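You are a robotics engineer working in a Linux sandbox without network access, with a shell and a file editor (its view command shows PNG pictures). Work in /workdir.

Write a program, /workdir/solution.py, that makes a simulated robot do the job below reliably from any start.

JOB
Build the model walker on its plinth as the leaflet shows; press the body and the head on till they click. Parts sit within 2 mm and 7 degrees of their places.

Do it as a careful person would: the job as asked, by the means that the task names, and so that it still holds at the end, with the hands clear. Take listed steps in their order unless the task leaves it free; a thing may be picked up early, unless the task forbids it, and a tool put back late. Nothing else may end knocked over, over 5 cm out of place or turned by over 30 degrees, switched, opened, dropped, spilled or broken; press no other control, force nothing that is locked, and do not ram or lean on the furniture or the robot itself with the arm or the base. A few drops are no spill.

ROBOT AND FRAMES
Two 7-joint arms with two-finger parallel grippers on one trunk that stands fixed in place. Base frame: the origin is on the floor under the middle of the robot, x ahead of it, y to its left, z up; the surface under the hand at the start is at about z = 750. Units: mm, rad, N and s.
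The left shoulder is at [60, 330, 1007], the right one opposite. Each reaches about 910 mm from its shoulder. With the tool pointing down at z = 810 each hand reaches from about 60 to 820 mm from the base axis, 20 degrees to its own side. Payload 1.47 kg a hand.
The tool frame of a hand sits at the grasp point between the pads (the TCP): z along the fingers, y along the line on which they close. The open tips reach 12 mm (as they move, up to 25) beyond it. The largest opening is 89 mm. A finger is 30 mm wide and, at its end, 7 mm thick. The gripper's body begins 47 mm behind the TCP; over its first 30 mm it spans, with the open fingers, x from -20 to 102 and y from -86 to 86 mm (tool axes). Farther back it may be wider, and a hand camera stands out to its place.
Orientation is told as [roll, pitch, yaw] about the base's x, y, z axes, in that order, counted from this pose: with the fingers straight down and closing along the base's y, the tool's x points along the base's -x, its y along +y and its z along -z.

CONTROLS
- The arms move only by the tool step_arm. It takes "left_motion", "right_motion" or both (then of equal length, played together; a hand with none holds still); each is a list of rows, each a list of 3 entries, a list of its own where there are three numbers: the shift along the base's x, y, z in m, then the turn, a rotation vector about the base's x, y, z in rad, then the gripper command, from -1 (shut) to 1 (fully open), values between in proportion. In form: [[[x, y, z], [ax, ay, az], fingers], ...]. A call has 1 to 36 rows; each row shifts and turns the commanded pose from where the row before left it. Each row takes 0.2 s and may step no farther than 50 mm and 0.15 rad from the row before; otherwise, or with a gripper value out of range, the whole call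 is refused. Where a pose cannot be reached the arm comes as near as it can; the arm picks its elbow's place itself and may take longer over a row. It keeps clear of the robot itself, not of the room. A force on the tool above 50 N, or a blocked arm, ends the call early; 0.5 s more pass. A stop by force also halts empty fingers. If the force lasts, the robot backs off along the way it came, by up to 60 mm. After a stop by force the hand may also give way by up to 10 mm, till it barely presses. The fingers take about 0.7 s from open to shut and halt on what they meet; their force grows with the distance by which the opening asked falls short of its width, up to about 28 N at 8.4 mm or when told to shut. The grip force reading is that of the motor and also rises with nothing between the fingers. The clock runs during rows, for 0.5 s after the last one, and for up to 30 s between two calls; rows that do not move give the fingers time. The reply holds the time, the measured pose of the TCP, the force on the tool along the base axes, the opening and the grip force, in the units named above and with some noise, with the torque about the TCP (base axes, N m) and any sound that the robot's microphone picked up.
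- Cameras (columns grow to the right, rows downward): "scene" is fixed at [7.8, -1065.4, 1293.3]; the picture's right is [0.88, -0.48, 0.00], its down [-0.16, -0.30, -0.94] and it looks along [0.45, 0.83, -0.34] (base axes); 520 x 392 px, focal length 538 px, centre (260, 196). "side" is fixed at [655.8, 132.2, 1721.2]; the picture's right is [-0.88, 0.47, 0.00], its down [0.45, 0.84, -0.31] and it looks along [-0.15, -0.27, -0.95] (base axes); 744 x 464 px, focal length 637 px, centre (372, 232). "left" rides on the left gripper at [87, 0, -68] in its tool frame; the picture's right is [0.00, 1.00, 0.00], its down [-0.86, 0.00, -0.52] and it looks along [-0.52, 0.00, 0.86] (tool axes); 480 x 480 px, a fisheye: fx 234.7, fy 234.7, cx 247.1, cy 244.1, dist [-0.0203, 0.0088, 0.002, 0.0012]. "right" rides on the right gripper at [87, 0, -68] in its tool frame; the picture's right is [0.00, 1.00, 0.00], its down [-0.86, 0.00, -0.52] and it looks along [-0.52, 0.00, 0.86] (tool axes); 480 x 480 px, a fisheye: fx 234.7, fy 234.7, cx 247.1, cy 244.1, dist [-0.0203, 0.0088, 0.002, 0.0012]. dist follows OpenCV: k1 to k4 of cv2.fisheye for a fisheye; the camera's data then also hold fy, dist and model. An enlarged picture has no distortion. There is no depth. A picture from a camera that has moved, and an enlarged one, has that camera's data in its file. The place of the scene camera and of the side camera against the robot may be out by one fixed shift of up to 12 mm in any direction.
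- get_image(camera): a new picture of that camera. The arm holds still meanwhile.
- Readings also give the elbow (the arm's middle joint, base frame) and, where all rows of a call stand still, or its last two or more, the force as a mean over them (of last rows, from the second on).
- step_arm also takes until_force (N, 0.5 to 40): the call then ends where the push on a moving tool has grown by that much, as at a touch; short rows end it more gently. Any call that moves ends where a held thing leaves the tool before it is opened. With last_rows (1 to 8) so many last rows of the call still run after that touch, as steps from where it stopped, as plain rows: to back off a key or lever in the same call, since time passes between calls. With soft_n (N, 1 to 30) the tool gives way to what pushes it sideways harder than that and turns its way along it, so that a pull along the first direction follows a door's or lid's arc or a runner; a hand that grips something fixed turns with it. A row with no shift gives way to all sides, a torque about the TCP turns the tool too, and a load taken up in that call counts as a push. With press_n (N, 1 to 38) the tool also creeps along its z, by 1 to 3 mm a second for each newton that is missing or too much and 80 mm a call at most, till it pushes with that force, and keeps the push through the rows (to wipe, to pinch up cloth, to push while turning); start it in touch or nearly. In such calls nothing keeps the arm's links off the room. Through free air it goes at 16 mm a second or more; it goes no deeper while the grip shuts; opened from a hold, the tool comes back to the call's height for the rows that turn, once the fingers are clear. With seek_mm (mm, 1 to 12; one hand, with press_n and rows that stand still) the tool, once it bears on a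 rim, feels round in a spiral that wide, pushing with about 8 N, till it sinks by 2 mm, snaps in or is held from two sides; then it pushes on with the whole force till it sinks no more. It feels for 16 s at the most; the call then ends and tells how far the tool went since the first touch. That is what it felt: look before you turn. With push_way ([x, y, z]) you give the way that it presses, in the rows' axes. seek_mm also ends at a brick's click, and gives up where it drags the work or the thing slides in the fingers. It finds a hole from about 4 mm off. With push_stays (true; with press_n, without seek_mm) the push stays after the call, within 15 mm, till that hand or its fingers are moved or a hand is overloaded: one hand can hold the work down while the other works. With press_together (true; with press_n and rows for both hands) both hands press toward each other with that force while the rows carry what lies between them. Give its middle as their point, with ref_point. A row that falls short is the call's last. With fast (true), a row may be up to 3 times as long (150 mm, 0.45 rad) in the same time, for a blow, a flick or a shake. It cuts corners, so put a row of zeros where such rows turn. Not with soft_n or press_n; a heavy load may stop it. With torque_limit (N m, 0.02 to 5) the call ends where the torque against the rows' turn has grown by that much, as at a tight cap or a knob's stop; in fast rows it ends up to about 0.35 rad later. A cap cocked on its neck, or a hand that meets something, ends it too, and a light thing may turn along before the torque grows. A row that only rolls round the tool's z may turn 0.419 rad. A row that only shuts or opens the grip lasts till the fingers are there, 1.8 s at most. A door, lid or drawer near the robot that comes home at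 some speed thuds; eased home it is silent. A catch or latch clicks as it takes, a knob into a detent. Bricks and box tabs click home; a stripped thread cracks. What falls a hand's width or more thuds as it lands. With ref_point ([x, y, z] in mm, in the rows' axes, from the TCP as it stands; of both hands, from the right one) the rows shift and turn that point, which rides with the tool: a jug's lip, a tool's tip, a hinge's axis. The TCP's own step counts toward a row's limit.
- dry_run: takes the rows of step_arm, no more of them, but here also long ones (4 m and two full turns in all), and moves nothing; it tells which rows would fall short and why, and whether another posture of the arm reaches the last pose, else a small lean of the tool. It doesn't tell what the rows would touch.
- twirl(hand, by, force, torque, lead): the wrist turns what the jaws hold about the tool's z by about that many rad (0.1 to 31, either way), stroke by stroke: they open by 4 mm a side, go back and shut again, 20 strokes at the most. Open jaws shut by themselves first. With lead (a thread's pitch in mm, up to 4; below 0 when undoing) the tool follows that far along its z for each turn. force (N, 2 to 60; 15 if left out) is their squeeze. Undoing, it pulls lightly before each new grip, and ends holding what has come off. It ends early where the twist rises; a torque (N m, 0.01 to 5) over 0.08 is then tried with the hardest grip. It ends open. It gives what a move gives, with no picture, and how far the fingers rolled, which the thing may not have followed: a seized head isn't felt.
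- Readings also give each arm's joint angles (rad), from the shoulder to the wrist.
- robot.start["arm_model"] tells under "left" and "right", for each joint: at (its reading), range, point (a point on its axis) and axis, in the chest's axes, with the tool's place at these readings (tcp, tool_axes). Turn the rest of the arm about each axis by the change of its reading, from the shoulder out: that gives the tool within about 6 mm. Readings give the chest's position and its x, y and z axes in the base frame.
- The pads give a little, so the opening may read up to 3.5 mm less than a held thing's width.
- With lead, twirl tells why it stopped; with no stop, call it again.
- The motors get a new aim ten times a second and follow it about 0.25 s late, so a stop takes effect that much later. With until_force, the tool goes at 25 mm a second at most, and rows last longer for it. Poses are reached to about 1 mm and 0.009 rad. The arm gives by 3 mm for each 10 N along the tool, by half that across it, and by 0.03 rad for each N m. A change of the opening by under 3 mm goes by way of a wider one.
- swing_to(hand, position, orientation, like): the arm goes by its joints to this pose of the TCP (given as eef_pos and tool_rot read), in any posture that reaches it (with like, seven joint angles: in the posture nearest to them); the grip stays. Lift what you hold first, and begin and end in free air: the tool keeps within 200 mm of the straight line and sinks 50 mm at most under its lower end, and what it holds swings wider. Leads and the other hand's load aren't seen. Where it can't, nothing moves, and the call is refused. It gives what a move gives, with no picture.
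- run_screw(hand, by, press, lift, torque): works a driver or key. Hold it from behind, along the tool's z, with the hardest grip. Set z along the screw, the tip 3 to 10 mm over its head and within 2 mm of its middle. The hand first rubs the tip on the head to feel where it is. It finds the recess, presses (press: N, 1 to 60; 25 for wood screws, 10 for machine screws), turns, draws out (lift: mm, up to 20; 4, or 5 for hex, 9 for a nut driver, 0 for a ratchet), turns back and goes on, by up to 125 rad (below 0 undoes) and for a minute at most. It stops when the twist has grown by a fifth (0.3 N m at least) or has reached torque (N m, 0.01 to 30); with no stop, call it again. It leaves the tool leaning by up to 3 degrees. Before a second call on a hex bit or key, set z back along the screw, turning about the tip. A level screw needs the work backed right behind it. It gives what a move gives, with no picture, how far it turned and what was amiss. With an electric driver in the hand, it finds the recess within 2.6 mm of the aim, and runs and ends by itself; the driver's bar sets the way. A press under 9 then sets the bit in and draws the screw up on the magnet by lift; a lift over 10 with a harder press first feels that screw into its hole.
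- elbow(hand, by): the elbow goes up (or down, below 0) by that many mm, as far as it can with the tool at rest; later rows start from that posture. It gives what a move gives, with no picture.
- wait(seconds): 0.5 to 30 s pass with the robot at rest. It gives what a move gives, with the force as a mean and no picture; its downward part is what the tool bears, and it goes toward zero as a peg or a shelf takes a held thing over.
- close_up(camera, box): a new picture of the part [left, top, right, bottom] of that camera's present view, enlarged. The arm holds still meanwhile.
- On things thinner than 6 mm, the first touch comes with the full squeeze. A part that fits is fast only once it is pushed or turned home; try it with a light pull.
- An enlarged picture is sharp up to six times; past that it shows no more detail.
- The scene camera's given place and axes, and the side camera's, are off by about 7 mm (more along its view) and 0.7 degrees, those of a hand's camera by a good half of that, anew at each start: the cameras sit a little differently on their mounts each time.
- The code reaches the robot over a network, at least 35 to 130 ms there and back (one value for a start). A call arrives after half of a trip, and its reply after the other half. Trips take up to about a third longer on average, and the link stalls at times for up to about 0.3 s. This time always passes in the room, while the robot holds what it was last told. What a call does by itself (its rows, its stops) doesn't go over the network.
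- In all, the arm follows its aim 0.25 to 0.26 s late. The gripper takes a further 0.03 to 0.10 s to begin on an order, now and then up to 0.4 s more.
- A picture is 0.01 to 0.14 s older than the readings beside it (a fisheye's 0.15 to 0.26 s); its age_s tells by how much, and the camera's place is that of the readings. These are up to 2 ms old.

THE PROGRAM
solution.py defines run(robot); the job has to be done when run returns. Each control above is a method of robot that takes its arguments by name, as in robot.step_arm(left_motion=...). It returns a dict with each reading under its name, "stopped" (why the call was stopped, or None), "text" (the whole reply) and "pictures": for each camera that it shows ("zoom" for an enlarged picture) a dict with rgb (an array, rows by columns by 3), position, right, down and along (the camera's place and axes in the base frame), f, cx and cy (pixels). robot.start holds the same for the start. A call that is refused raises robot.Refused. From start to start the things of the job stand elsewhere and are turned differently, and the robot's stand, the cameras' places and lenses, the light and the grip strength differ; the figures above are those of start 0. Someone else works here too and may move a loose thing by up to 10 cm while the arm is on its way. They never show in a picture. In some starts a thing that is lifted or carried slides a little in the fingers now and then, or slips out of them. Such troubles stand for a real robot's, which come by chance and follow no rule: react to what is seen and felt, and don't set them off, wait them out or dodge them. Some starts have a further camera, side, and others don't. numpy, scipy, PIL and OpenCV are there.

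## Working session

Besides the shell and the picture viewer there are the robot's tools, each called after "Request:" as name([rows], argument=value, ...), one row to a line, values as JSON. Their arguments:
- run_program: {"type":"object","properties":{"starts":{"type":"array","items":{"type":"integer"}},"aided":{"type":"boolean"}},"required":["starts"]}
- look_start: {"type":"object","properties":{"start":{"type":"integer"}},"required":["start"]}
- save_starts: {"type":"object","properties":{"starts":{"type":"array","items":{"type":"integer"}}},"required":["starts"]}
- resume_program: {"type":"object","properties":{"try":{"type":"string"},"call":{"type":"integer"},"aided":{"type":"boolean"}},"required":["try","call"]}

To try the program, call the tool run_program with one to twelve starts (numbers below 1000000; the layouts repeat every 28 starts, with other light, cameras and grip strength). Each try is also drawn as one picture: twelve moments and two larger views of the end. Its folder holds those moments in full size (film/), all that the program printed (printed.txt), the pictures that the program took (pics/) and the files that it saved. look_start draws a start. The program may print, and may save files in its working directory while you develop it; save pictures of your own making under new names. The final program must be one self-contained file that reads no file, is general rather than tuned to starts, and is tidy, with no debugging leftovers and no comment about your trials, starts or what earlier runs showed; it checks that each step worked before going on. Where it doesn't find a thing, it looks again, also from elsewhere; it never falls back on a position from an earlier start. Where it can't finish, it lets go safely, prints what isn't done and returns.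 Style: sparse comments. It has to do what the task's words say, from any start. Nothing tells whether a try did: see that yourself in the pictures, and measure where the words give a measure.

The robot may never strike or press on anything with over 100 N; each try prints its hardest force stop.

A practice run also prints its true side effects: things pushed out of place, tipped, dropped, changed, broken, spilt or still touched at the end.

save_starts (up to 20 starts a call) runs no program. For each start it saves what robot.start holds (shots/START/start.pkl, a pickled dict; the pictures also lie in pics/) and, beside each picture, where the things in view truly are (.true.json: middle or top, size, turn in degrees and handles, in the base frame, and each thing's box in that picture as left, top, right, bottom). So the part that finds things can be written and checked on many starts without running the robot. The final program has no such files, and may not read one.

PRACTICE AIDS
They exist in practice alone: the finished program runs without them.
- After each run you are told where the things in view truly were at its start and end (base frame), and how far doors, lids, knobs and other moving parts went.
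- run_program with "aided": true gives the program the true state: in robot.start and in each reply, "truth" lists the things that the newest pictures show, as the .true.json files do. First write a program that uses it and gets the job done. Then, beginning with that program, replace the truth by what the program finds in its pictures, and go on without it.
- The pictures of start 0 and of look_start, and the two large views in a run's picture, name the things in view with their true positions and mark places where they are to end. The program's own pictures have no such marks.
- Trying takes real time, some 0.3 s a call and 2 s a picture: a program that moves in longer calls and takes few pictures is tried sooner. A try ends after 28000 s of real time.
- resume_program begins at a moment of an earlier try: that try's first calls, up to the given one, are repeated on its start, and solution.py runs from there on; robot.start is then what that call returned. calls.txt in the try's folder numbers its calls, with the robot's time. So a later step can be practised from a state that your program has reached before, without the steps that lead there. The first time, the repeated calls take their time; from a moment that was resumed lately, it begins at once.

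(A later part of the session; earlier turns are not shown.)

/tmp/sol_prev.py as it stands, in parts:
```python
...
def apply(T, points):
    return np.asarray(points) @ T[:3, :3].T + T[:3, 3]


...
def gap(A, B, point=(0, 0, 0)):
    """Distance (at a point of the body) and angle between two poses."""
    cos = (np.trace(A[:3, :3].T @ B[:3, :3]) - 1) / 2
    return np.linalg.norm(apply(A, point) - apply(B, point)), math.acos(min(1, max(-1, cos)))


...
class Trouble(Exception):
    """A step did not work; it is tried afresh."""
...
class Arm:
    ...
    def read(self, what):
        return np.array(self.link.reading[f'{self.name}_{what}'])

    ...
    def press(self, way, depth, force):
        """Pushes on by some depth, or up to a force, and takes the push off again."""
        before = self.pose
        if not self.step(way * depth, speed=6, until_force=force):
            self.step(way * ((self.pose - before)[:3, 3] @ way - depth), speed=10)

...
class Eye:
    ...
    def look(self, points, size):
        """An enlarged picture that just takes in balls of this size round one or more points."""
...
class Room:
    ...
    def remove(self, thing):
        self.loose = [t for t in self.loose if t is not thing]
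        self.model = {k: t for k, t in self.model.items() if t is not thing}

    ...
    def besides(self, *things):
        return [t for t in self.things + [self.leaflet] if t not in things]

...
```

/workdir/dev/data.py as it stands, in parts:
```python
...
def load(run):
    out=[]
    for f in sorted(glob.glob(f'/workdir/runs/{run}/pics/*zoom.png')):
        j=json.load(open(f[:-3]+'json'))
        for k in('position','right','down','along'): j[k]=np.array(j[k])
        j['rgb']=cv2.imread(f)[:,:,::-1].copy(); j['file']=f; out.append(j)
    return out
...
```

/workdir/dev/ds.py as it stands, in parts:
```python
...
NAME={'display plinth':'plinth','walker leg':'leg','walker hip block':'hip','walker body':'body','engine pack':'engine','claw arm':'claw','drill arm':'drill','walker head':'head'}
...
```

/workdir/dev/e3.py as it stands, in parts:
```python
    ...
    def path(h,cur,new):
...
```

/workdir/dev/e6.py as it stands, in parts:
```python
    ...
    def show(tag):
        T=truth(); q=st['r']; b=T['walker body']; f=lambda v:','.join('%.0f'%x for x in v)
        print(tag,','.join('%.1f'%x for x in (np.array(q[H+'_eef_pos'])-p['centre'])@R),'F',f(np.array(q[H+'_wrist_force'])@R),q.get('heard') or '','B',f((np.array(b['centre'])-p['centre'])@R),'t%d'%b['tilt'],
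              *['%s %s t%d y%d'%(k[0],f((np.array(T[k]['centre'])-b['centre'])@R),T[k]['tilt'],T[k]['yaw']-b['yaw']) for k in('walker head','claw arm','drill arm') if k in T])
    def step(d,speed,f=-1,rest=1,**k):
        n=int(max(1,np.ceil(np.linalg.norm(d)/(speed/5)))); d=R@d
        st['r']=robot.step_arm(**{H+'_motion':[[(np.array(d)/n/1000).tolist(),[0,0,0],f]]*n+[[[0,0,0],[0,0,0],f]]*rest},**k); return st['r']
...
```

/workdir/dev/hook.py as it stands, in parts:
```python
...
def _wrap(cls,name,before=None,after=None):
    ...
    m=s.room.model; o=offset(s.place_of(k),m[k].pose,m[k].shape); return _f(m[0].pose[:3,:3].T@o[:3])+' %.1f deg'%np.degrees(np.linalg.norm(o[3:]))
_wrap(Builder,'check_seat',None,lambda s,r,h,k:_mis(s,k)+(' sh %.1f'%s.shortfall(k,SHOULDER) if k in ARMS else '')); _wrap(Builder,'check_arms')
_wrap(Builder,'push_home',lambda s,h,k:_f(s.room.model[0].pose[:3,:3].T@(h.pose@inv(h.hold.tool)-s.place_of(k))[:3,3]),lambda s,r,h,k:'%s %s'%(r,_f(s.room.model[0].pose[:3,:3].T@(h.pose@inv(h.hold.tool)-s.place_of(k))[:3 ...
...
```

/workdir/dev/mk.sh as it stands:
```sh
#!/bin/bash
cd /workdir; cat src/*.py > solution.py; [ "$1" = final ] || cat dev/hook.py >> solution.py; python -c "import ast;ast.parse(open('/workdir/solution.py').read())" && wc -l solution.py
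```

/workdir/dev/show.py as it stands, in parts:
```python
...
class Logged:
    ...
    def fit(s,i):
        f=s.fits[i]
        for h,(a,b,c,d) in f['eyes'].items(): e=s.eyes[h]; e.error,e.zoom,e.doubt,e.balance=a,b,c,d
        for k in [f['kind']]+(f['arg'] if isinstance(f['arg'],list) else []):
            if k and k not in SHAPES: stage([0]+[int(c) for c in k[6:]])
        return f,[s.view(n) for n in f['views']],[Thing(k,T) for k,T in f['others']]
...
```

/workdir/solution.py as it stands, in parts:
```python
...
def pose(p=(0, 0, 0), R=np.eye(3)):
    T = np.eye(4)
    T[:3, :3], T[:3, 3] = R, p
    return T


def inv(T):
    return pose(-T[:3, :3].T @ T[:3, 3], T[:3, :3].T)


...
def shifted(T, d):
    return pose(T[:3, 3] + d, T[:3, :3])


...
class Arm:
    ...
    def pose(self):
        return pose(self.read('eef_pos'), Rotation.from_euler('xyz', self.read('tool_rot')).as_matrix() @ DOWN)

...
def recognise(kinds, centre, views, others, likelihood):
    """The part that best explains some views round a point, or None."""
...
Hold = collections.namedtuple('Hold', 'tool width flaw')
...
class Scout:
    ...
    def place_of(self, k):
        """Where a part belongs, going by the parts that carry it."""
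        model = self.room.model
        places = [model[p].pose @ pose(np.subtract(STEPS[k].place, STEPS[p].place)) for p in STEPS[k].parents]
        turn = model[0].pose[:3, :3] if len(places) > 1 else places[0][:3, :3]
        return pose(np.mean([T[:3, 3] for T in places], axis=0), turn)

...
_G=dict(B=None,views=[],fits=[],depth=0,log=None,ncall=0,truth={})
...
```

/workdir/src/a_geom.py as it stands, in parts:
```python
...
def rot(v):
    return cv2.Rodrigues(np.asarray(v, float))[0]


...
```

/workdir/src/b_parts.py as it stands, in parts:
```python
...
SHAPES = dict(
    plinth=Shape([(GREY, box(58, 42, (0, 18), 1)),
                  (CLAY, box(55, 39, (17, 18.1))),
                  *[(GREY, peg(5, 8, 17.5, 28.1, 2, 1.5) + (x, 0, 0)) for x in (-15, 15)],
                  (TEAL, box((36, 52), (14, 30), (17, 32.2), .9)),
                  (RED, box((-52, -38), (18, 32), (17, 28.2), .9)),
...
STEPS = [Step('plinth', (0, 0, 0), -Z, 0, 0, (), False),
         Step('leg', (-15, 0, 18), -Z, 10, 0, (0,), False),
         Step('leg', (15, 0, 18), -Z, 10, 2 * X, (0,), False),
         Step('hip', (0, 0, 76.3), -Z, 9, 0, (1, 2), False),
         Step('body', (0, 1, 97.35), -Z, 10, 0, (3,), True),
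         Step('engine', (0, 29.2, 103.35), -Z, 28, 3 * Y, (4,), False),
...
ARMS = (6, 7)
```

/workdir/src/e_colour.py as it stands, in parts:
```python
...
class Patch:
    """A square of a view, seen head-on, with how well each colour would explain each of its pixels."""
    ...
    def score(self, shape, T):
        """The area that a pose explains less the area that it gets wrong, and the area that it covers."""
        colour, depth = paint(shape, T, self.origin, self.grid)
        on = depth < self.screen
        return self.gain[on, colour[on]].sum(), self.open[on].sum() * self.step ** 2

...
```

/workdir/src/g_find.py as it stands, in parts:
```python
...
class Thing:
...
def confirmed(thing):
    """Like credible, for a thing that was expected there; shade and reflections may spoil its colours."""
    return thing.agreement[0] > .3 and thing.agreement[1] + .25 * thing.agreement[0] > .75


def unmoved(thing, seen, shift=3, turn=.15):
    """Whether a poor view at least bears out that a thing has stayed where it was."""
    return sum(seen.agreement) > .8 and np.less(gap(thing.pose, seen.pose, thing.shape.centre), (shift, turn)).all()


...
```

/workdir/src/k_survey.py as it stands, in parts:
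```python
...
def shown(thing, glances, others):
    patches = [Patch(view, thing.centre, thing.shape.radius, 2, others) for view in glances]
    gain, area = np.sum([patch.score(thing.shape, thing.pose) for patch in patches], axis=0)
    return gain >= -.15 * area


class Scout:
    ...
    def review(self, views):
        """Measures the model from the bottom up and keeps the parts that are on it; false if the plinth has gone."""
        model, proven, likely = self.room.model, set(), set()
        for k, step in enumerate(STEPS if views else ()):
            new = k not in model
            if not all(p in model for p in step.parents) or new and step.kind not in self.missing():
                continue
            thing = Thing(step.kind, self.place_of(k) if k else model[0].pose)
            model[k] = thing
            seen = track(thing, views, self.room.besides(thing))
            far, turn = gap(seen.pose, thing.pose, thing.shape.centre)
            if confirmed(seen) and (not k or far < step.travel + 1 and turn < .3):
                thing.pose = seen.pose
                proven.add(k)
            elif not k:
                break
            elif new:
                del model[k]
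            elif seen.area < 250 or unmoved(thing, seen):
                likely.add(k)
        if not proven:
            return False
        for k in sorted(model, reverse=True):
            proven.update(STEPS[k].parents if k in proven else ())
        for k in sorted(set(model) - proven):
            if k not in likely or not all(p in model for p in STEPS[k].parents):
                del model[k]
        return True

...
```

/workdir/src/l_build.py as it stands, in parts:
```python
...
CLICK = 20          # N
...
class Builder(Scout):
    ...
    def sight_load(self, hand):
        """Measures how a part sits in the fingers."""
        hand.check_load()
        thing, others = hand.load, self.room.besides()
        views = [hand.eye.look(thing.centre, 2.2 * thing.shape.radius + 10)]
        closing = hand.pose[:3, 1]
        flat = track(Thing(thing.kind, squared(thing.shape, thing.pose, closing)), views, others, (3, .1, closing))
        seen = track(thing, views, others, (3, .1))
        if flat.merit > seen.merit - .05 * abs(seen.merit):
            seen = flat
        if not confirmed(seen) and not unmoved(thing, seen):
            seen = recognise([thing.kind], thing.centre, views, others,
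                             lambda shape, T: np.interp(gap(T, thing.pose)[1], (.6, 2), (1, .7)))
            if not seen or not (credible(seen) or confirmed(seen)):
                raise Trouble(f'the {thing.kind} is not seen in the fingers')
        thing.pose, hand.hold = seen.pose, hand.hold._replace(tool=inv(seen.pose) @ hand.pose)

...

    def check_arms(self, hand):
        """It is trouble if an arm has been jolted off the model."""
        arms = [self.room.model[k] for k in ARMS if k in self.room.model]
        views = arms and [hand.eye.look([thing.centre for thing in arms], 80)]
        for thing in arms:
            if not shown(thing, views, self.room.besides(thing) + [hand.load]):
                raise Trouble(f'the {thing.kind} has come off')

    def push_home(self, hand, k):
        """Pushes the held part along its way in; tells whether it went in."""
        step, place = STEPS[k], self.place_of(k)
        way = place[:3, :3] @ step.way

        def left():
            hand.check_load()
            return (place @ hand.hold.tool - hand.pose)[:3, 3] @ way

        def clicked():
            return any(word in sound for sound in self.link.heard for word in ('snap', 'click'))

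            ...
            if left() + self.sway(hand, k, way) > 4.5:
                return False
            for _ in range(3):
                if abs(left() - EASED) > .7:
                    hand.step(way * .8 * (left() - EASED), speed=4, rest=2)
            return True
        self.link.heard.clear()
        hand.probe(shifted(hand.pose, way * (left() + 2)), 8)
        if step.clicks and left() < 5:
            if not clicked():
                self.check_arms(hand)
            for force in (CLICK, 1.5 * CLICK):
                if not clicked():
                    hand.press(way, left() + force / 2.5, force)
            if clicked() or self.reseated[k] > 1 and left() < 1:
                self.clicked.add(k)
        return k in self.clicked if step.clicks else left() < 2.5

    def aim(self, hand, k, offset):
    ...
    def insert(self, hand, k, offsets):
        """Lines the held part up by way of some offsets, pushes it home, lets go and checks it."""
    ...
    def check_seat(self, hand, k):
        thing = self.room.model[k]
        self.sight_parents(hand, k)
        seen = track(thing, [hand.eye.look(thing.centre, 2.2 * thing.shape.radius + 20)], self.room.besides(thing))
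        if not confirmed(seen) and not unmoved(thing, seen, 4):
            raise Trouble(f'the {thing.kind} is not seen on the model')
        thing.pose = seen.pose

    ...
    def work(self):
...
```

View /tmp/v.png

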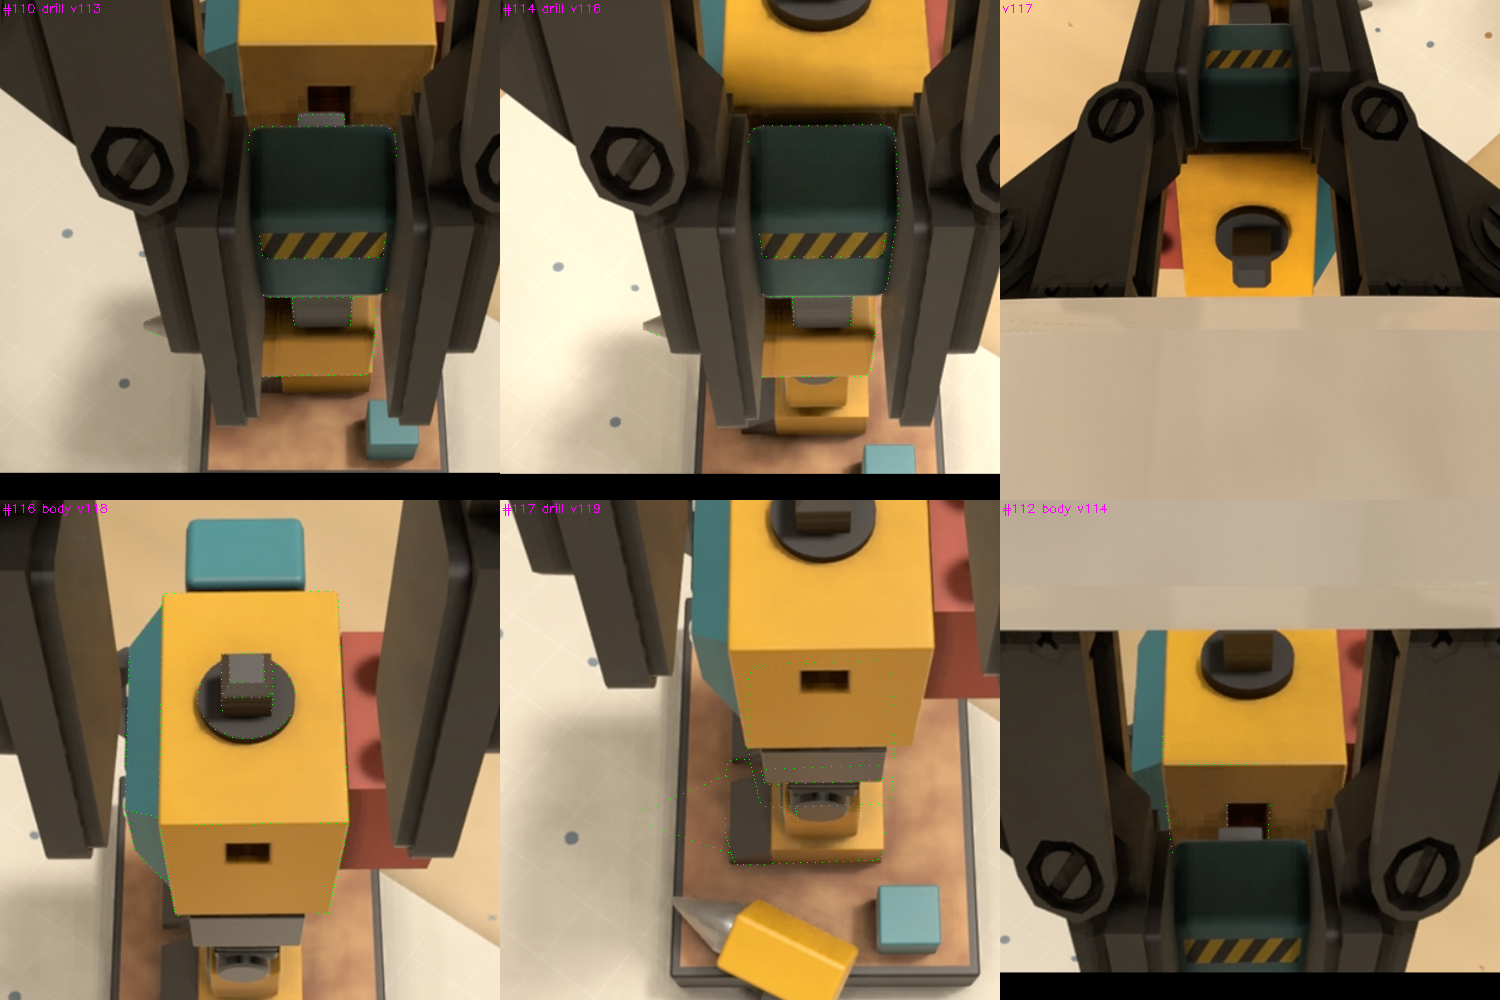

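```bash
cd /workdir; cat > dev/t_rel.py <<'EOF'
"""arm insertions: true aim error, body displacement before release, outcome"""
import sys,re,pickle,numpy as np,glob,os,collections
exec(''.join(open('/workdir/src/'+f).read() for f in('a_geom.py','b_parts.py')))
N={6:'claw arm',7:'drill arm'}; rows=[]
for d in sys.argv[1:]:
    if not os.path.exists(d+'/dev.pkl'): continue
    D=pickle.load(open(d+'/dev.pkl','rb')); V=D['views']; L=open(d+'/log.txt').read().split('\n'); k=None
    for i,l in enumerate(L):
        m=re.search(r'attach (\d)',l)
        if m: k=int(m[1])
        if 'push_home' in l and k in N:
            c=int(re.search(r' c(\d+)',l)[1]); j=max(n for n,v in enumerate(V) if v['call']<=c)
            T=[{x['name']:x for x in V[n]['truth']} for n in (j,j+1,j+2,j+3,j+4)]
            pl=next(x for v in V[j::-1] for x in v['truth'] if x['name']=='display plinth'); R=rot(Z*np.radians(pl['yaw'])); s=1 if k==7 else -1
            g=lambda t,n:np.array(t[n]['centre'])@R*(s,1,1) if n in t else np.full(3,np.nan)
            nom=(np.add(STEPS[k].place,SHAPES[STEPS[k].kind].centre)-np.add(STEPS[4].place,SHAPES['body'].centre))*(s,1,1)
            b=[g(t,'walker body') for t in T]; a=[g(t,N[k]) for t in T]; f=lambda v:'%5.1f%5.1f%5.1f'%tuple(v)
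            res=next(x for x in L[i:] if '=> ' in x).split('=> ')[1]; cam=(V[j]['tool'][:3,0]@R*(s,1,1)).round(1)[:2]
            print(d[-7:],N[k][0],cam,'aim%s'%f(a[0]-b[0]-nom),'| in%s'%f(a[2]-b[2]-nom),'body%s t%s'%(f(b[2]-b[0]),T[2].get('walker body',{}).get('tilt')),'| after%s'%f(a[4]-b[3]-nom),res)
            rows.append(np.r_[k,a[0]-b[0]-nom,b[2]-b[0]])
rows=np.array(rows)
for k in N: print(k,np.nanmean(rows[rows[:,0]==k],0).round(2),np.nanstd(rows[rows[:,0]==k],0).round(2))
EOF
python dev/t_rel.py runs/027_* runs/044_*
```

```text
start71 c [-1. -0.] aim 16.8 -1.3  0.9 | in  1.9 -0.1 -1.1 body -1.0 -0.3  0.0 t0 | after 16.5 -0.3 -0.1 False [-0.5 -0.5 -0.9]
start71 c [-1. -0.] aim 16.5 -0.3 -0.1 | in  1.0 -0.4 -1.1 body -0.3  1.0  0.0 t0 | after  0.7  0.6 -1.1 True [-1.2 -0.1 -0.7]
start71 d [-1. -0.] aim 17.5  1.6  0.3 | in  2.0  1.6  0.3 body  0.0  0.0  0.0 t0 | after  1.7  0.7 -0.7 True [1.0 -0.4 0.1]
start72 c [1. 0.] aim 16.2 -0.9 -0.1 | in  0.7  0.2 -0.1 body -1.3 -0.6  0.0 t0 | after  2.0  0.8 -1.1 True [-1.0 -0.5 0.3]
start72 d [-1.  0.] aim 17.1  2.2  1.3 | in  1.6  1.1  0.3 body -1.3  0.6  0.0 t0 | after  1.6  1.1 -0.7 True [1.9 -0.0 -0.3]
start73 c [-1. -0.] aim 17.4  1.4 -1.1 | in  1.1  0.7 -1.1 body  0.0  0.0  0.0 t1 | after  1.1  0.7 -1.1 True [-0.3 0.4 -0.7]
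start73 d [-1.  0.] aim 16.7  0.9  0.3 | in  0.4  0.2  0.3 body  0.0  0.0  0.0 t0 | after  1.1 -0.6 -0.7 True [1.2 0.0 0.4]
start73 d [-1.  0.] aim 16.7  0.9  1.3 | in  0.4  0.2 -0.7 body  0.0  0.0  0.0 t0 | after  0.4  0.2 -0.7 True [0.8 0.0 -0.1]
start74 c [ 1. -0.] aim 16.5 -0.3 -1.1 | in  1.0  0.7 -0.1 body -2.0  2.3  1.0 t2 | after  2.4  0.6 -1.1 True [-1.5 1.5 0.4]
start74 d [-1. -0.] aim 17.1  0.5  0.3 | in  0.8  0.0  0.3 body  0.7  0.8  1.0 t1 | after  1.5  0.8 -0.7 True [1.7 0.4 0.7]
start75 c [1. 0.] aim 16.9  1.0  0.9 | in  1.9  0.5 -0.1 body  0.0  0.0  1.0 t2 | after  2.9  0.5 -1.1 True [-2.0 -0.4 0.6]
start75 d [-1.  0.] aim 16.9  0.4  0.3 | in  0.9  1.0  0.3 body -1.0  0.0  0.0 t0 | after  1.9 -0.1 -0.7 True [2.2 -0.0 -0.4]
start76 c [-1. -0.] aim 15.5 -0.3 -0.1 | in  1.1  0.0  0.9 body  0.0  0.0  0.0 t1 | after  1.1  0.0 -1.1 True [-1.8 -1.1 1.5]
start76 d [1. 0.] aim 17.8  1.1  0.3 | in  2.5  0.2  0.3 body  0.8  0.6  0.0 t0 | after  1.1  0.4 -0.7 True [1.9 -0.9 -0.5]
start76 d [-1.  0.] aim 16.1 -0.1  0.3 | in  1.1  0.4  0.3 body -0.6  0.8  0.0 t1 | after  1.1  0.4 -0.7 True [1.3 1.3 0.7]
start77 c [ 1. -0.] aim 17.2 -0.4 -0.1 | in  2.2  0.2 -0.1 body  0.0  0.0  1.0 t2 | after  2.2  0.2 -1.1 True [-2.3 0.5 -0.1]
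start77 d [-1. -0.] aim 17.1  0.7 -0.7 | in  1.0  1.0  0.3 body -0.9 -1.1  0.0 t0 | after  2.0  1.1 -0.7 True [1.0 -0.8 -0.5]
start78 c [1. 0.] aim 17.8  1.0 -0.1 | in  2.0  0.1 -0.1 body  1.2  0.7  1.0 t1 | after  2.0  0.1 -1.1 True [-1.6 0.2 -0.3]
start78 d [ 1. -0.] aim 18.2 -1.4  1.3 | in  1.2  0.2  0.3 body  0.0  0.0  0.0 t1 | after  1.0  1.2 -0.7 True [1.3 -0.1 -0.7]
start79 c [1. 0.] aim 15.9 -0.0 -1.1 | in  0.9  0.5 -0.1 body -1.0 -1.0  0.0 t0 | after  1.9  0.5 -1.1 True [-2.0 0.6 -0.6]
start79 d [-1. -0.] aim 15.9  0.4  0.3 | in  1.9  0.9  0.3 body -1.0  0.0  0.0 t0 | after  0.9 -0.0 -0.7 True [1.0 0.0 -0.6]
start80 c [1. 0.] aim 17.0 -0.0 -0.1 | in -0.1  0.4 -0.1 body -1.0  0.1  0.0 t0 | after  1.8  0.1 -1.1 True [-1.1 0.3 0.2]
start80 d [-1.  0.] aim 16.9  0.2  0.3 | in  0.8 -0.1  0.3 body  0.0  0.0  0.0 t0 | after  1.6  1.1 -0.7 True [1.0 0.0 0.1]
start81 c [1. 0.] aim 18.0  0.6 -1.1 | in  0.7  0.9 -0.1 body  1.0  0.2  0.0 t1 | after  1.9  0.1 -1.1 True [-2.2 0.8 -0.4]
start81 d [-1.  0.] aim 16.6 -0.3  0.3 | in  2.6  0.9  0.3 body -0.2 -1.0  0.0 t0 | after  1.6  1.1 -0.7 True [2.5 -0.7 0.4]
start82 c [ 1. -0.] aim 15.5 -1.0 -2.1 | in  0.3  0.1 -0.1 body -1.3  0.6  0.0 t1 | after  1.3  0.5 -1.1 True [-1.6 0.3 -0.3]
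start82 d [-1. -0.] aim 17.4  1.3  1.3 | in  9.8  0.7  0.3 body -6.3  0.1  1.0 t0 | after 17.4  1.3  0.3 False [3.1 -1.1 0.6]
start82 d [-1. -0.] aim 17.4  1.3  0.3 | in  1.6  1.4 -0.7 body  0.9 -0.3  0.0 t0 | after  1.6  1.4 -0.7 True [1.4 0.4 -0.6]
start83 c [1. 0.] aim 17.6  0.2 -0.1 | in  0.6  0.4 -0.1 body  0.1  1.0  1.0 t1 | after  1.6  1.3 -1.1 True [-2.0 0.4 0.7]
start83 d [-1. -0.] aim 16.5  1.1 -0.7 | in  0.5 -0.0  0.3 body  0.9  1.1  0.0 t1 | after  0.4  1.0 -0.7 True [1.4 0.4 0.9]
start89 c [ 1. -0.] aim 15.0 -0.6 -3.1 | in  0.8  0.2 -0.1 body -2.8  0.4  0.0 t0 | after  0.8  0.2 -1.1 True [-2.2 0.3 -0.1]
start89 d [1. 0.] aim 16.8 -0.7  2.3 | in  0.8  1.0  0.3 body  0.6  0.8  1.0 t1 | after 39.2-10.8-86.7 True [2.0 -0.2 -0.9]
6 [ 6.   16.64 -0.07 -0.54 -0.55  0.29  0.33] [0.   0.86 0.77 1.02 1.03 0.75 0.47]
7 [ 7.   16.99  0.59  0.55 -0.43  0.14  0.18] [0.   0.57 0.85 0.73 1.62 0.58 0.38]
```

```bash
cd /workdir; cat > /tmp/q.py <<'EOF'
import sys,re,glob,numpy as np
out={4:[],8:[]}
for d in sorted(glob.glob('/workdir/runs/02[67]_*')+glob.glob('/workdir/runs/044_*')):
    L=open(d+'/log.txt').read().split('\n'); k=None
    for i,l in enumerate(L):
        m=re.search(r'attach (\d)',l)
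        if m: k=int(m[1])
        if 'push_home' in l and k in out:
            j=next((j for j in range(i,len(L)) if '=> ' in L[j] or 'TROUBLE' in L[j]))
            pr=[x for x in L[i:j] if 'uf 20' in x]
            st=[x for x in L[i:j] if 'uf 5' in x]
            if pr: out[k].append('%.1f%s%s'%(np.linalg.norm([float(v) for v in re.search(r'step \[(.*?)\]',pr[0])[1].split()])-8,'' if 'snap' in pr[0] else '?','!' if any('snap' in x for x in st) else ''))
            else: out[k].append('['+L[j].split('=> ')[-1][-22:]+('!' if any('snap' in x for x in st) else '')+']')
for k in out: print(k,*out[k])
EOF
python /tmp/q.py
cat > /tmp/q.py <<'EOF'
exec(open('/workdir/dev/show.py').read().split("if __name__")[0])
for run,i in (('044_start89',125),('044_start89',117)):
    L=Logged(run); f,V,O=L.fit(i); t=Thing(f['kind'],f['T0'])
    print([np.round(Patch(v,t.centre,t.shape.radius,2,O).score(t.shape,t.pose)) for v in V],shown(t,V,O))
EOF
python /tmp/q.py
```

```text
4 [True [0.4 -0.7 -1.2]!] 0.0 0.3 -0.2 -0.4 [True [0.4 -0.2 0.2]!] [True [0.0 -0.8 -0.7]!] [True [0.1 0.3 0.4]!] [True [0.4 0.3 0.2]!] [True [0.4 -0.1 -0.9]!] [True [-0.9 -0.0 -0.1]!] -0.2 [True [-0.6 0.1 0.5]!] [True [0.1 -0.5 -1.5]!] [True [-0.3 0.1 -0.0]!] [True [0.1 -0.1 -0.2]!] -0.8 [False [0.6 0.4 9.4]] [True [-0.7 -0.1 0.2]!] [True [0.5 -0.0 0.1]!] -0.3
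8 4.3 4.0 4.4 3.8 4.5 4.7 4.3 4.3 4.1 4.5 3.7 4.2 4.7 4.7 4.5 4.6 4.5 [False [-0.2 1.3 5.2]] [False [-0.9 0.7 8.8]] 3.8 [the drill has come off]
[array([-478.,  776.], dtype=float32), array([-764.,  855.], dtype=float32)] False
[array([ -6., 133.], dtype=float32)] True
```

```bash
cd /workdir; python - <<'EOF'
def sub(f,a,b):
    s=open(f).read(); assert s.count(a)==1,(f,a,s.count(a)); open(f,'w').write(s.replace(a,b))
f='src/l_build.py'
sub(f,'''    def check_arms(self, hand):
        """It is trouble if an arm has been jolted off the model."""
        arms = [self.room.model[k] for k in ARMS if k in self.room.model]
        views = arms and [hand.eye.look([thing.centre for thing in arms], 80)]
        for thing in arms:
            if not shown(thing, views, self.room.besides(thing) + [hand.load]):
                raise Trouble(f'the {thing.kind} has come off')
''','''    def arm_lost(self, hand):
        """Whether an arm has been jolted off the model."""
        arms = [self.room.model[k] for k in ARMS if k in self.room.model]
        views = arms and [hand.eye.look([thing.centre for thing in arms], 80)]
        lost = [thing for thing in arms if not shown(thing, views, self.room.besides(thing) + [hand.load])]
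        for thing in lost:
            self.room.remove(thing)
        return bool(lost)
''')
sub(f,'''        """Pushes the held part along its way in; tells whether it went in."""''','''        """Pushes the held part along its way in; tells whether it went in far enough to be let go."""''')
sub(f,'''        if step.clicks and left() < 5:
            if not clicked():
                self.check_arms(hand)
            for force in (CLICK, 1.5 * CLICK):
                if not clicked():
                    hand.press(way, left() + force / 2.5, force)
            if clicked() or self.reseated[k] > 1 and left() < 1:
                self.clicked.add(k)
        return k in self.clicked if step.clicks else left() < 2.5
''','''        if not step.clicks:
            return left() < 2.5
        # Once in its catch, a part would lift the model if drawn back. So it waits there until a lost arm is back on.
        if not clicked() and caught() and self.arm_lost(hand):
            return True
        for force in (CLICK, 1.5 * CLICK):
            if not clicked() and left() < step.travel + 1:
                hand.press(way, left() + force / 2.5, force)
        if clicked() or self.reseated[k] > 1 and left() < 1:
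            self.clicked.add(k)
        return k in self.clicked or caught()
''')
sub(f,'''        def clicked():
''','''        def caught():
            return left() < step.travel - 1.5

        def clicked():
''')
sub(f,'''        if not confirmed(seen) and not unmoved(thing, seen, 4):
            raise''','''        if not confirmed(seen) and not unmoved(thing, seen, 4):
            self.room.remove(thing)
            raise''')
sub('src/k_survey.py','''            elif seen.area < 250 or unmoved(thing, seen):
''','''            elif seen.area < 250 and shown(thing, views, self.room.besides(thing)) or unmoved(thing, seen):
''')
sub('dev/hook.py',"_wrap(Builder,'check_arms')","_wrap(Builder,'arm_lost',None,lambda s,r,h:r)")
EOF
for s in 78 79 80 81; do echo == $s; grep -n -B7 -A1 "TROUBLE" runs/044_start$s/log.txt | sed -E 's/ +/ /g; s/stopped in row.*changed?/STOP/; s/ v \[.*//' | cut -c1-140; done
```

```text
== 78
145- 390 c231 #82 track claw [491 -114 871] ag 86/87 moved 1.4/5.3 err [-0.3 -1.6 0.0] yaw 0.4 tilt 4.9/5
146- 390 c231 => [-2.0 -0.0 -1.5] 4.8 deg sh 3.2
147- 390 c231 attach 7 drill
148- 390 c231 grasp left drill w24.0 slant 29 tip [21 0 34] flaw 0.77
149- 401 c234 #83 track drill [706 -34 785] ag 87/82 moved 0.8/0.3 err [-2.3 -1.8 1.5] yaw -0.1 tilt 0.5/0
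150- 406 c236 step [3.5 -17.7 -29.7] uf 5 -> [722.9 -44.6 815.3] F [-0.1 -0.2 -0.3] op 34.1 
151- 406 c237 => True op 24.1
152: 408 c239 TROUBLE swing_to was refused: it found no way there; nothing moved
153- 408 c239 REFUSED left from [723 -46 866] [0.42 0.95 -0.01 1.04 0.54 0.90 1.93] to [582 -126 985] [0.77 0.45 0.00 1.57 -0.39 0.69 -2.39]
154: 408 c240 TROUBLE swing_to was refused: it found no way there; nothing moved
155- 408 c240 REFUSED left from [723 -46 866] [0.42 0.95 -0.01 1.04 0.54 0.90 1.93] to [658 -84 918] [0.60 0.70 -0.00 1.30 0.08 0.79 -0.23]
156: 413 c243 TROUBLE swing_to was refused: it found no way there; nothing moved
157- 413 c243 REFUSED left from [658 -84 919] [0.60 0.70 -0.01 1.30 0.08 0.80 -0.24] to [582 -126 985] [0.77 0.45 0.00 1.57 -0.39 0.69 -2.39
158- 417 c246 #84 track drill [562 -136 954] ag 83/71 moved 2.0/0.4 err [-0.6 -2.4 1.2] yaw 2.2 tilt 0.2/1
159- 417 c246 #85 track drill [562 -136 954] ag 83/81 moved 2.1/1.9 err [-0.8 -2.3 1.2] yaw 0.4 tilt 0.4/1
160- 417 c247 #86 track body [523 -109 882] ag 86/83 moved 1.0/0.2 err [-1.1 -1.9 0.3] yaw -0.6 tilt 0.4/0
161- 423 c252 #87 track drill [563 -135 873] ag 15/51 DOUBT moved 1.5/1.2 err [-2.3 -1.4 2.0] yaw 2.5 tilt 1.5/0
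162- 423 c252 #88 track drill [564 -135 873] ag 11/61 DOUBT moved 0.3/2.4 err [-1.0 -1.4 1.6] yaw -0.6 tilt 2.1/0
163- 423 c252 #89 recog drill [564 -143 871] ag 19/36 DOUBT riv [4] err [-0.7 -8.7 -0.1] yaw 9.6 tilt 29.2/0
164: 423 c252 TROUBLE the drill is not seen in the fingers
165- 423 c252 withdraw 
166- 429 c254 put_away 
167- 429 c255 #90 track drill [562 -136 956] ag 83/72 moved 0.3/0.3 err [-1.6 -1.8 0.7] yaw 2.4 tilt 0.9/0
168- 429 c255 #91 track drill [562 -136 956] ag 83/81 moved 0.5/0.1 err [-1.8 -1.7 0.6] yaw 0.7 tilt 0.4/0
169: 433 c257 TROUBLE the drill has left the fingers
170- 433 c257 survey 
171- 434 c258 POSTURE left [-0.11 0.11 0.00 1.46 0.17 1.59 1.46] [0.59 0.30 0.03 0.55 -0.74 -1.34 -3.82]
172- 434 c258 swing_to STOPPED/HEARD stopped (left hand): the held thing left the tool; the commanded pose is now the measured one None
173: 434 c258 TROUBLE the swing was stopped: stopped (left hand): the held thing left the tool; the commanded pose is now the measured one
174- 434 c258 survey 
== 79
83- 263 c142 #49 track leg [393 -232 800] ag 82/81 moved 0.3/0.6 err [0.9 0.3 -1.1] yaw -0.0 tilt 0.5/0
84- 263 c143 #50 track hip [396 -216 840] ag 84/87 moved 0.3/0.1 err [0.7 -0.0 -0.7] yaw 0.2 tilt 0.3/0
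85- 263 c143 => [-0.2 0.0 0.4] 0.4 deg
86- 263 c143 attach 4 body
87- 263 c143 grasp right body w50.1 slant 0 tip [-0 -1 23] flaw 0.34
88- 267 c146 #51 track body [538 -27 787] ag -48/3 DOUBT moved 13.4/1.3 err [8.3 37.7 2.2] yaw 13.6 tilt 1.3/0
89- 272 c148 #52 recog body [531 -69 774] ag 48/18 DOUBT riv [240] err [1.3 -4.1 -10.8] yaw -15.6 tilt 89.2/0
90: 272 c148 TROUBLE the body is not where it was
91- 272 c148 survey 
== 80
37- 151 c75 attach 2 leg
38- 151 c75 grasp right leg w16.2 slant 0 tip [4 -0 38] flaw 0.72
39- 156 c78 #21 track leg [709 -152 792] ag 83/70 moved 1.6/0.8 err [-0.5 0.1 0.5] yaw -1.0 tilt 0.5/0
40- 160 c80 step [0.2 0.4 -36.4] uf 5 -> [706.0 -157.2 822.2] F [-0.9 -0.1 0.5] op 25.5 
41- 162 c81 => True op 16.0
42- 167 c84 POSTURE right [0.89 0.70 0.00 1.05 -0.00 1.39 2.60] [-0.13 0.01 -0.02 0.02 0.02 -0.03 -0.56]
43- 167 c84 swing_to STOPPED/HEARD stopped (right hand): the held thing left the tool; the commanded pose is now the measured one thud
44: 167 c84 TROUBLE the swing was stopped: stopped (right hand): the held thing left the tool; the commanded pose is now the measured one
45: 167 c84 TROUBLE the leg has left the fingers
46- 167 c84 survey 
--
92- 257 c150 => [0.1 0.4 0.0] 0.5 deg
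93- 257 c150 attach 4 body
94- 257 c150 grasp right body w50.1 slant 0 tip [-0 -1 23] flaw 0.34
95- 262 c153 #47 track body [417 -78 776] ag 81/74 moved 1.2/0.7 err [-0.9 0.4 0.3] yaw 0.6 tilt 0.7/0
96- 266 c155 step [-0.0 -0.3 -36.2] uf 5 -> [418.3 -76.2 796.4] F [-0.1 0.3 0.5] op 59.3 
97- 267 c156 => True op 50.4
98- 269 c157 step [0.0 0.0 50.0] uf None -> [418.5 -75.9 846.7] F [0.1 0.0 -0.2] op 0.0 stopped in row 6 (right hand): the held thing left t
99: 269 c157 TROUBLE the body has left the fingers
100- 269 c157 survey 
--
145- 359 c223 #71 track engine [443 162 878] ag 66/77 moved 0.9/0.3 err [-0.4 -0.4 0.7] yaw -0.2 tilt 0.4/0
146- 359 c223 => [0.2 0.2 1.3] 0.2 deg
147- 359 c223 attach 6 claw
148- 359 c223 grasp right claw w24.0 slant 14 tip [-13 -0 25] flaw 0.79
149- 366 c227 #72 track claw [737 -85 785] ag 88/76 moved 1.5/0.8 err [0.7 -0.2 1.0] yaw 0.4 tilt 0.7/0
150- 370 c229 step [8.2 -3.8 -34.7] uf 5 -> [719.5 -65.2 808.8] F [-0.7 -0.2 0.1] op 34.0 
151- 372 c230 => True op 23.8
152: 374 c233 TROUBLE swing_to was refused: it found no way there; nothing moved
153- 374 c233 REFUSED right from [718 -65 903] [0.41 0.79 0.04 1.14 -0.24 1.06 -2.23] to [462 88 969] [0.75 0.22 0.00 1.83 0.20 0.90 2.36]
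== 81
31- 154 c63 #23 track plinth [689 -150 775] ag 82/90 moved 1.5/0.4 err [-1.5 -2.1 0.5] yaw -0.3 tilt 0.4/0
32- 158 c65 step [-1.2 0.6 -35.9] uf 5 -> [688.7 -147.9 803.7] F [0.0 0.2 -0.1] op 25.6 
33- 159 c66 => True op 16.1
34- 160 c67 set_down [464 -4 750] tilt 0 slant 0
35- 162 c68 swing_to STOPPED/HEARD None thud
36- 163 c69 POSTURE right [0.68 0.25 0.00 1.96 0.00 0.93 0.52] [-0.31 0.35 0.02 -0.56 -0.00 0.22 -0.29]
37- 163 c69 swing_to STOPPED/HEARD stopped (right hand): the held thing left the tool; the commanded pose is now the measured one None
38: 163 c69 TROUBLE the swing was stopped: stopped (right hand): the held thing left the tool; the commanded pose is now the measured one
39: 163 c69 TROUBLE the plinth has left the fingers
40- 163 c69 survey 
--
92- 270 c147 => [0.2 -0.1 -1.0] 0.1 deg
93- 270 c147 attach 3 hip
94- 270 c147 grasp right hip w49.0 slant 0 tip [-0 -1 8] flaw 0.43
95- 281 c151 #48 track hip [649 -365 764] ag 89/90 moved 1.9/0.2 err [-0.0 0.1 -0.6] yaw 0.4 tilt 0.1/0
96- 285 c153 step [0.8 0.3 -37.5] uf 5 -> [648.5 -365.5 778.0] F [-0.8 0.1 0.3] op 58.4 
97- 286 c154 => True op 48.9
98- 294 c157 swing_to STOPPED/HEARD stopped (right hand): the held thing left the tool; the commanded pose is now the measured one thud
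99: 294 c157 TROUBLE the swing was stopped: stopped (right hand): the held thing left the tool; the commanded pose is now the measured one
100: 294 c157 TROUBLE the hip has left the fingers
101- 294 c157 survey 
```

```bash
cd /workdir; sed -n 22,50p runs/044_start83/log.txt | sed -E 's/ +/ /g; s/stopped in row.*changed?/STOP/; s/ v \[.*//' | cut -c1-150; S=500 python dev/show.py 044_start78 85 88 90
```

```text
 64 c54 #16 recog body [689 -578 781] ag 35/12 DOUBT riv [12] err [-57.4 -790.9 -4.5] yaw -38.3 tilt 159.3/0
 64 c55 #17 recog hip [748 -654 761] ag 56/16 DOUBT riv [65] err [154.9 -440.0 -13.3] yaw -145.1 tilt 38.1/0
 64 c56 #18 recog none
 64 c56 #19 recog head [725 -62 769] ag 85/67 riv [158] err [-1.5 0.1 0.2] yaw -0.2 tilt 0.3/0
 146 c59 #20 recog head [725 -62 769] ag 89/73 riv [354] err [-1.5 0.2 0.2] yaw -0.0 tilt 0.2/0
 146 c59 => missing [] built [0]
 146 c59 grasp left plinth w16.0 slant 10 tip [0 -0 20] flaw 0.82
 159 c63 #21 track plinth [526 19 774] ag 86/89 moved 0.5/0.2 err [-1.0 -0.1 0.4] yaw 0.0 tilt 10.6/11
 163 c65 step [6.4 -0.2 -36.2] uf 5 -> [521.3 18.9 801.9] F [-0.4 -0.4 0.1] op 25.6 
 164 c66 => True op 16.0
 166 c67 step [0.0 0.0 50.0] uf None -> [520.3 19.3 852.5] F [-0.3 0.1 -0.3] op 0.0 stopped in row 6 (left hand): the held thing left the tool; 
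 166 c67 TROUBLE the plinth has left the fingers
 166 c67 survey 
 172 c74 #22 recog plinth [524 20 774] ag 82/85 riv [] err [-1.5 0.1 -0.2] yaw 0.3 tilt 10.6/11
 172 c74 review 
 172 c74 #23 track plinth [524 20 774] ag 82/85 moved 0.0/0.0 err [-1.5 0.1 -0.2] yaw 0.3 tilt 10.6/11
 172 c74 => True 
 172 c74 => missing [] built [0]
 172 c74 grasp left plinth w16.0 slant 10 tip [0 -0 20] flaw 0.82
 183 c78 #24 track plinth [525 18 774] ag 84/89 moved 2.2/0.1 err [-1.3 -2.1 -0.0] yaw 0.2 tilt 10.5/11
 187 c80 step [6.5 -0.8 -35.0] uf 5 -> [519.0 18.0 802.2] F [-0.5 -0.3 -0.4] op 25.9 
 188 c81 => True op 16.0
 190 c82 set_down [452 20 749] tilt 0 slant 0
 191 c84 #25 track plinth [451 22 814] ag 61/86 moved 2.4/0.0 err [-1.3 -0.4 -0.1] yaw 0.2 tilt 0.2/0
 191 c84 #26 track plinth [451 22 814] ag 61/86 moved 2.5/0.2 err [-1.3 -0.3 -0.2] yaw 0.2 tilt 0.3/0
 194 c85 step [1.1 -1.7 -38.6] uf 5 -> [452.5 18.1 804.6] F [-0.2 0.7 -4.1] op 16.0 
 196 c86 step [0.7 -0.4 -16.1] uf 5 -> [453.3 18.4 795.2] F [0.1 0.2 -2.7] op 16.0 STOP 
 198 c87 step [-0.1 -0.7 -6.7] uf 5 -> [453.2 17.6 795.3] F [0.0 1.3 -3.5] op 16.0 STOP 
 202 c91 #27 track plinth [452 20 766] ag 83/91 moved 0.6/0.1 err [-1.6 -1.4 -0.0] yaw 0.3 tilt 0.1/0
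```

View /tmp/v.png

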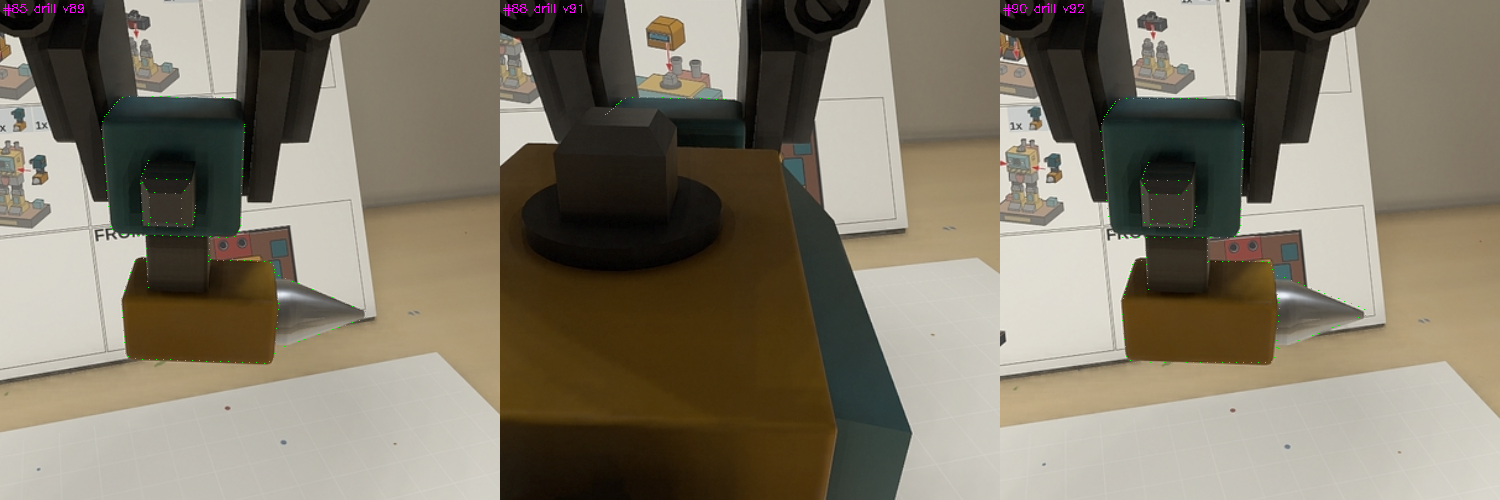

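```bash
cd /workdir; cat > /tmp/q.py <<'EOF'
exec(open('/workdir/dev/show.py').read().split("if __name__")[0])
rows=[]
for d in sorted(glob.glob('/workdir/runs/027_*')+glob.glob('/workdir/runs/044_*')):
    L=Logged(d)
    for i,f in enumerate(L.fits):
        if f['name']!='track' or not f['slack'] or f['slack'][1]!=.1 or len(f['slack'])!=2: continue
        f,V,O=L.fit(i); sh=SHAPES[f['kind']]; c=apply(f['T0'],sh.centre)
        a=Patch(V[0],c,sh.radius,2,O).score(sh,f['T0'])[1]; b=Patch(V[0],c,sh.radius,2).score(sh,f['T0'])[1]
        x=[x for x in V[0].truth if NAME.get(x['name'])==f['kind']]
        e=min((np.linalg.norm(apply(f['T'],sh.centre)-x['centre']) for x in x),default=-1)
        rows.append((a/max(b,1),a,d[-2:],i,f['kind'],e,gap(f['T0'],f['T'],sh.centre)[0]))
rows.sort()
for r in rows[:14]: print('%.2f %4d %s #%d %s err %.1f moved %.1f'%r)
print(len(rows),sorted(int(r[1]) for r in rows)[:25])
EOF
python /tmp/q.py
```

```text
0.08  100 73 #176 drill err 1.1 moved 0.7
0.13  175 78 #88 drill err 2.3 moved 0.3
0.13  160 76 #167 drill err 0.8 moved 0.6
0.14  192 71 #92 drill err 1.7 moved 0.5
0.14  212 71 #81 claw err 2.3 moved 0.7
0.16  240 71 #76 claw err 2.2 moved 0.3
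0.22  308 73 #95 claw err 1.3 moved 0.9
0.24  300 72 #81 drill err 1.9 moved 0.3
0.24  304 77 #97 drill err 2.1 moved 0.1
0.24  312 79 #97 drill err 1.3 moved 0.2
0.25  320 75 #103 drill err 0.6 moved 0.8
0.27  344 82 #94 drill err 1.1 moved 0.6
0.28  372 76 #95 claw err 0.8 moved 0.9
0.29  360 83 #104 drill err 1.1 moved 0.6
307 [100, 160, 175, 192, 212, 240, 300, 304, 308, 312, 320, 344, 360, 360, 372, 380, 388, 408, 416, 416, 420, 421, 423, 424, 432]
```

```bash
cd /workdir; python - <<'EOF'
def sub(f,a,b):
    s=open(f).read(); assert s.count(a)==1,(f,a,s.count(a)); open(f,'w').write(s.replace(a,b))
f='src/l_build.py'
sub(f,'''        """Measures how a part sits in the fingers."""''','''        """Measures how a part sits in the fingers, unless the model hides it."""''')
sub(f,'''        if not confirmed(seen) and not unmoved(thing, seen):
            seen = recognise([thing.kind], thing.centre, views, others,
''','''        if not confirmed(seen) and not unmoved(thing, seen):
            if seen.area < 300:
                return
            seen = recognise([thing.kind], thing.centre, views, others,
''')
EOF
grep -n "c34[0-9]" runs/027_start76/log.txt | sed -E 's/ +/ /g; s/stopped in row.*changed?/STOP/' | cut -c1-150
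cat > dev/e8.py <<'EOF'

def run(robot):
    _G['log']=open('log.txt','w')
    D=_pk.load(open('/workdir/dev/res76.pkl','rb')); P={h:robot.get_image(camera=h) for h in('left','right')}
    robot.start.update({k:v for k,v in P['right'].items() if k!='pictures'}); robot.start['pictures']={h:P[h]['pictures'][h] for h in P}
    _G['views']+=[dict(hand=h,tool=np.eye(4),opening=0,truth=[],call=0) for h in P]
    B=Builder(robot); room=B.room
    for h in B.hands: h.eye.error,h.eye.zoom,h.eye.doubt,h.eye.balance=D['eyes'][h.name]
    hand=B.hands[0]; hand.fingers=-1.
    room.model={k:Thing(STEPS[k].kind,D['plinth']@pose(STEPS[k].place)) for k in range(8)}; B.clicked={4}
    b,l,room.bare,_=_pk.load(open('/workdir/dev/cache/b_027_start76.pkl','rb')); room.board,room.leaflet=Thing('board',b),Thing('leaflet',l); room.table=b[2,3]; room.fixtures=[room.board,Thing('stand',l)]
    try: exec(open('/workdir/dev/e8_code.py').read(),dict(globals(),**locals()))
    except KeyboardInterrupt: print('dev stop')
    except Exception: print(_tb.format_exc()[-700:])
    finally: _pk.dump(dict(views=_G['views'],fits=_G['fits']),open('dev.pkl','wb'))
EOF
cat > dev/e8_code.py <<'EOF'
T=shifted(B.place_of(8),Z*4.5); hand.load=Thing('head',T); hand.hold=Hold(inv(T)@hand.pose,24,0)
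B.sight_load(hand)
B.insert(hand,8,[])
B.work()
EOF
dev/mk.sh; cat dev/e8.py >> solution.py
```

```text
226: 536 c342 push_home [-0.1 -0.2 11.1]
227: 539 c343 step [-0.1 -0.1 -13.0] uf 5 -> [404.4 43.2 926.3] F [-0.7 0.6 0.9] op 24.4 STOP 
228: 540 c344 step [-1.2 0.4 -6.5] uf 5 -> [404.1 43.5 925.4] F [0.2 1.1 0.0] op 24.4 STOP 
229: 543 c345 step [-0.1 -0.1 -11.7] uf 20 -> [405.0 43.4 920.6] F [-1.5 -0.2 11.1] op 24.4 snap
230: 544 c346 => True [-0.1 0.3 -0.8]
231: 549 c349 check_seat 
2279 solution.py
```

Request:
resume_program(try="027_start76", call=344, aided=true)

```text
start 76: the program ran to its end; ended at 941 s after 269 calls; force stops 0; side effects: none; picture: runs/045_start76/film.png
truly, at the start (base frame, mm): display plinth middle [484.0, 44.0, 775.0], turned -35.0 degrees; walker leg middle [476.0, -73.0, 792.0], turned -153.0 degrees; walker leg middle [436.0, -244.0, 783.0], turned 50.0 degrees; walker hip block middle [498.0, -183.0, 774.0], turned -128.0 degrees; engine pack middle [598.0, 175.0, 782.0], turned 173.0 degrees; claw arm middle [730.0, 176.0, 784.0], turned 31.0 degrees; drill arm middle [676.0, -117.0, 784.0], turned 23.0 degrees; walker body middle [623.0, 62.0, 785.0], turned 114.0 degrees; walker head middle [724.0, 120.0, 769.0], turned 5.0 degrees; cream project board middle [605.0, -29.0, 754.0], turned -93.0 degrees
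truly, at the end (base frame, mm): display plinth middle [404.0, 44.0, 766.0], turned -35.0 degrees; walker leg middle [389.0, 48.0, 801.0], turned -36.0 degrees; walker leg middle [413.0, 31.0, 801.0], turned -35.0 degrees; walker hip block middle [403.0, 42.0, 841.0], turned -36.0 degrees; engine pack middle [421.0, 67.0, 876.0], turned -36.0 degrees; claw arm middle [374.0, 50.0, 862.0], turned -36.0 degrees; drill arm middle [420.0, 15.0, 862.0], turned -36.0 degrees; walker body middle [405.0, 44.0, 873.0], turned -36.0 degrees; walker head middle [404.0, 44.0, 902.0], turned -36.0 degrees
Taking stock, as the head is not where it was.
The walker is built.
```

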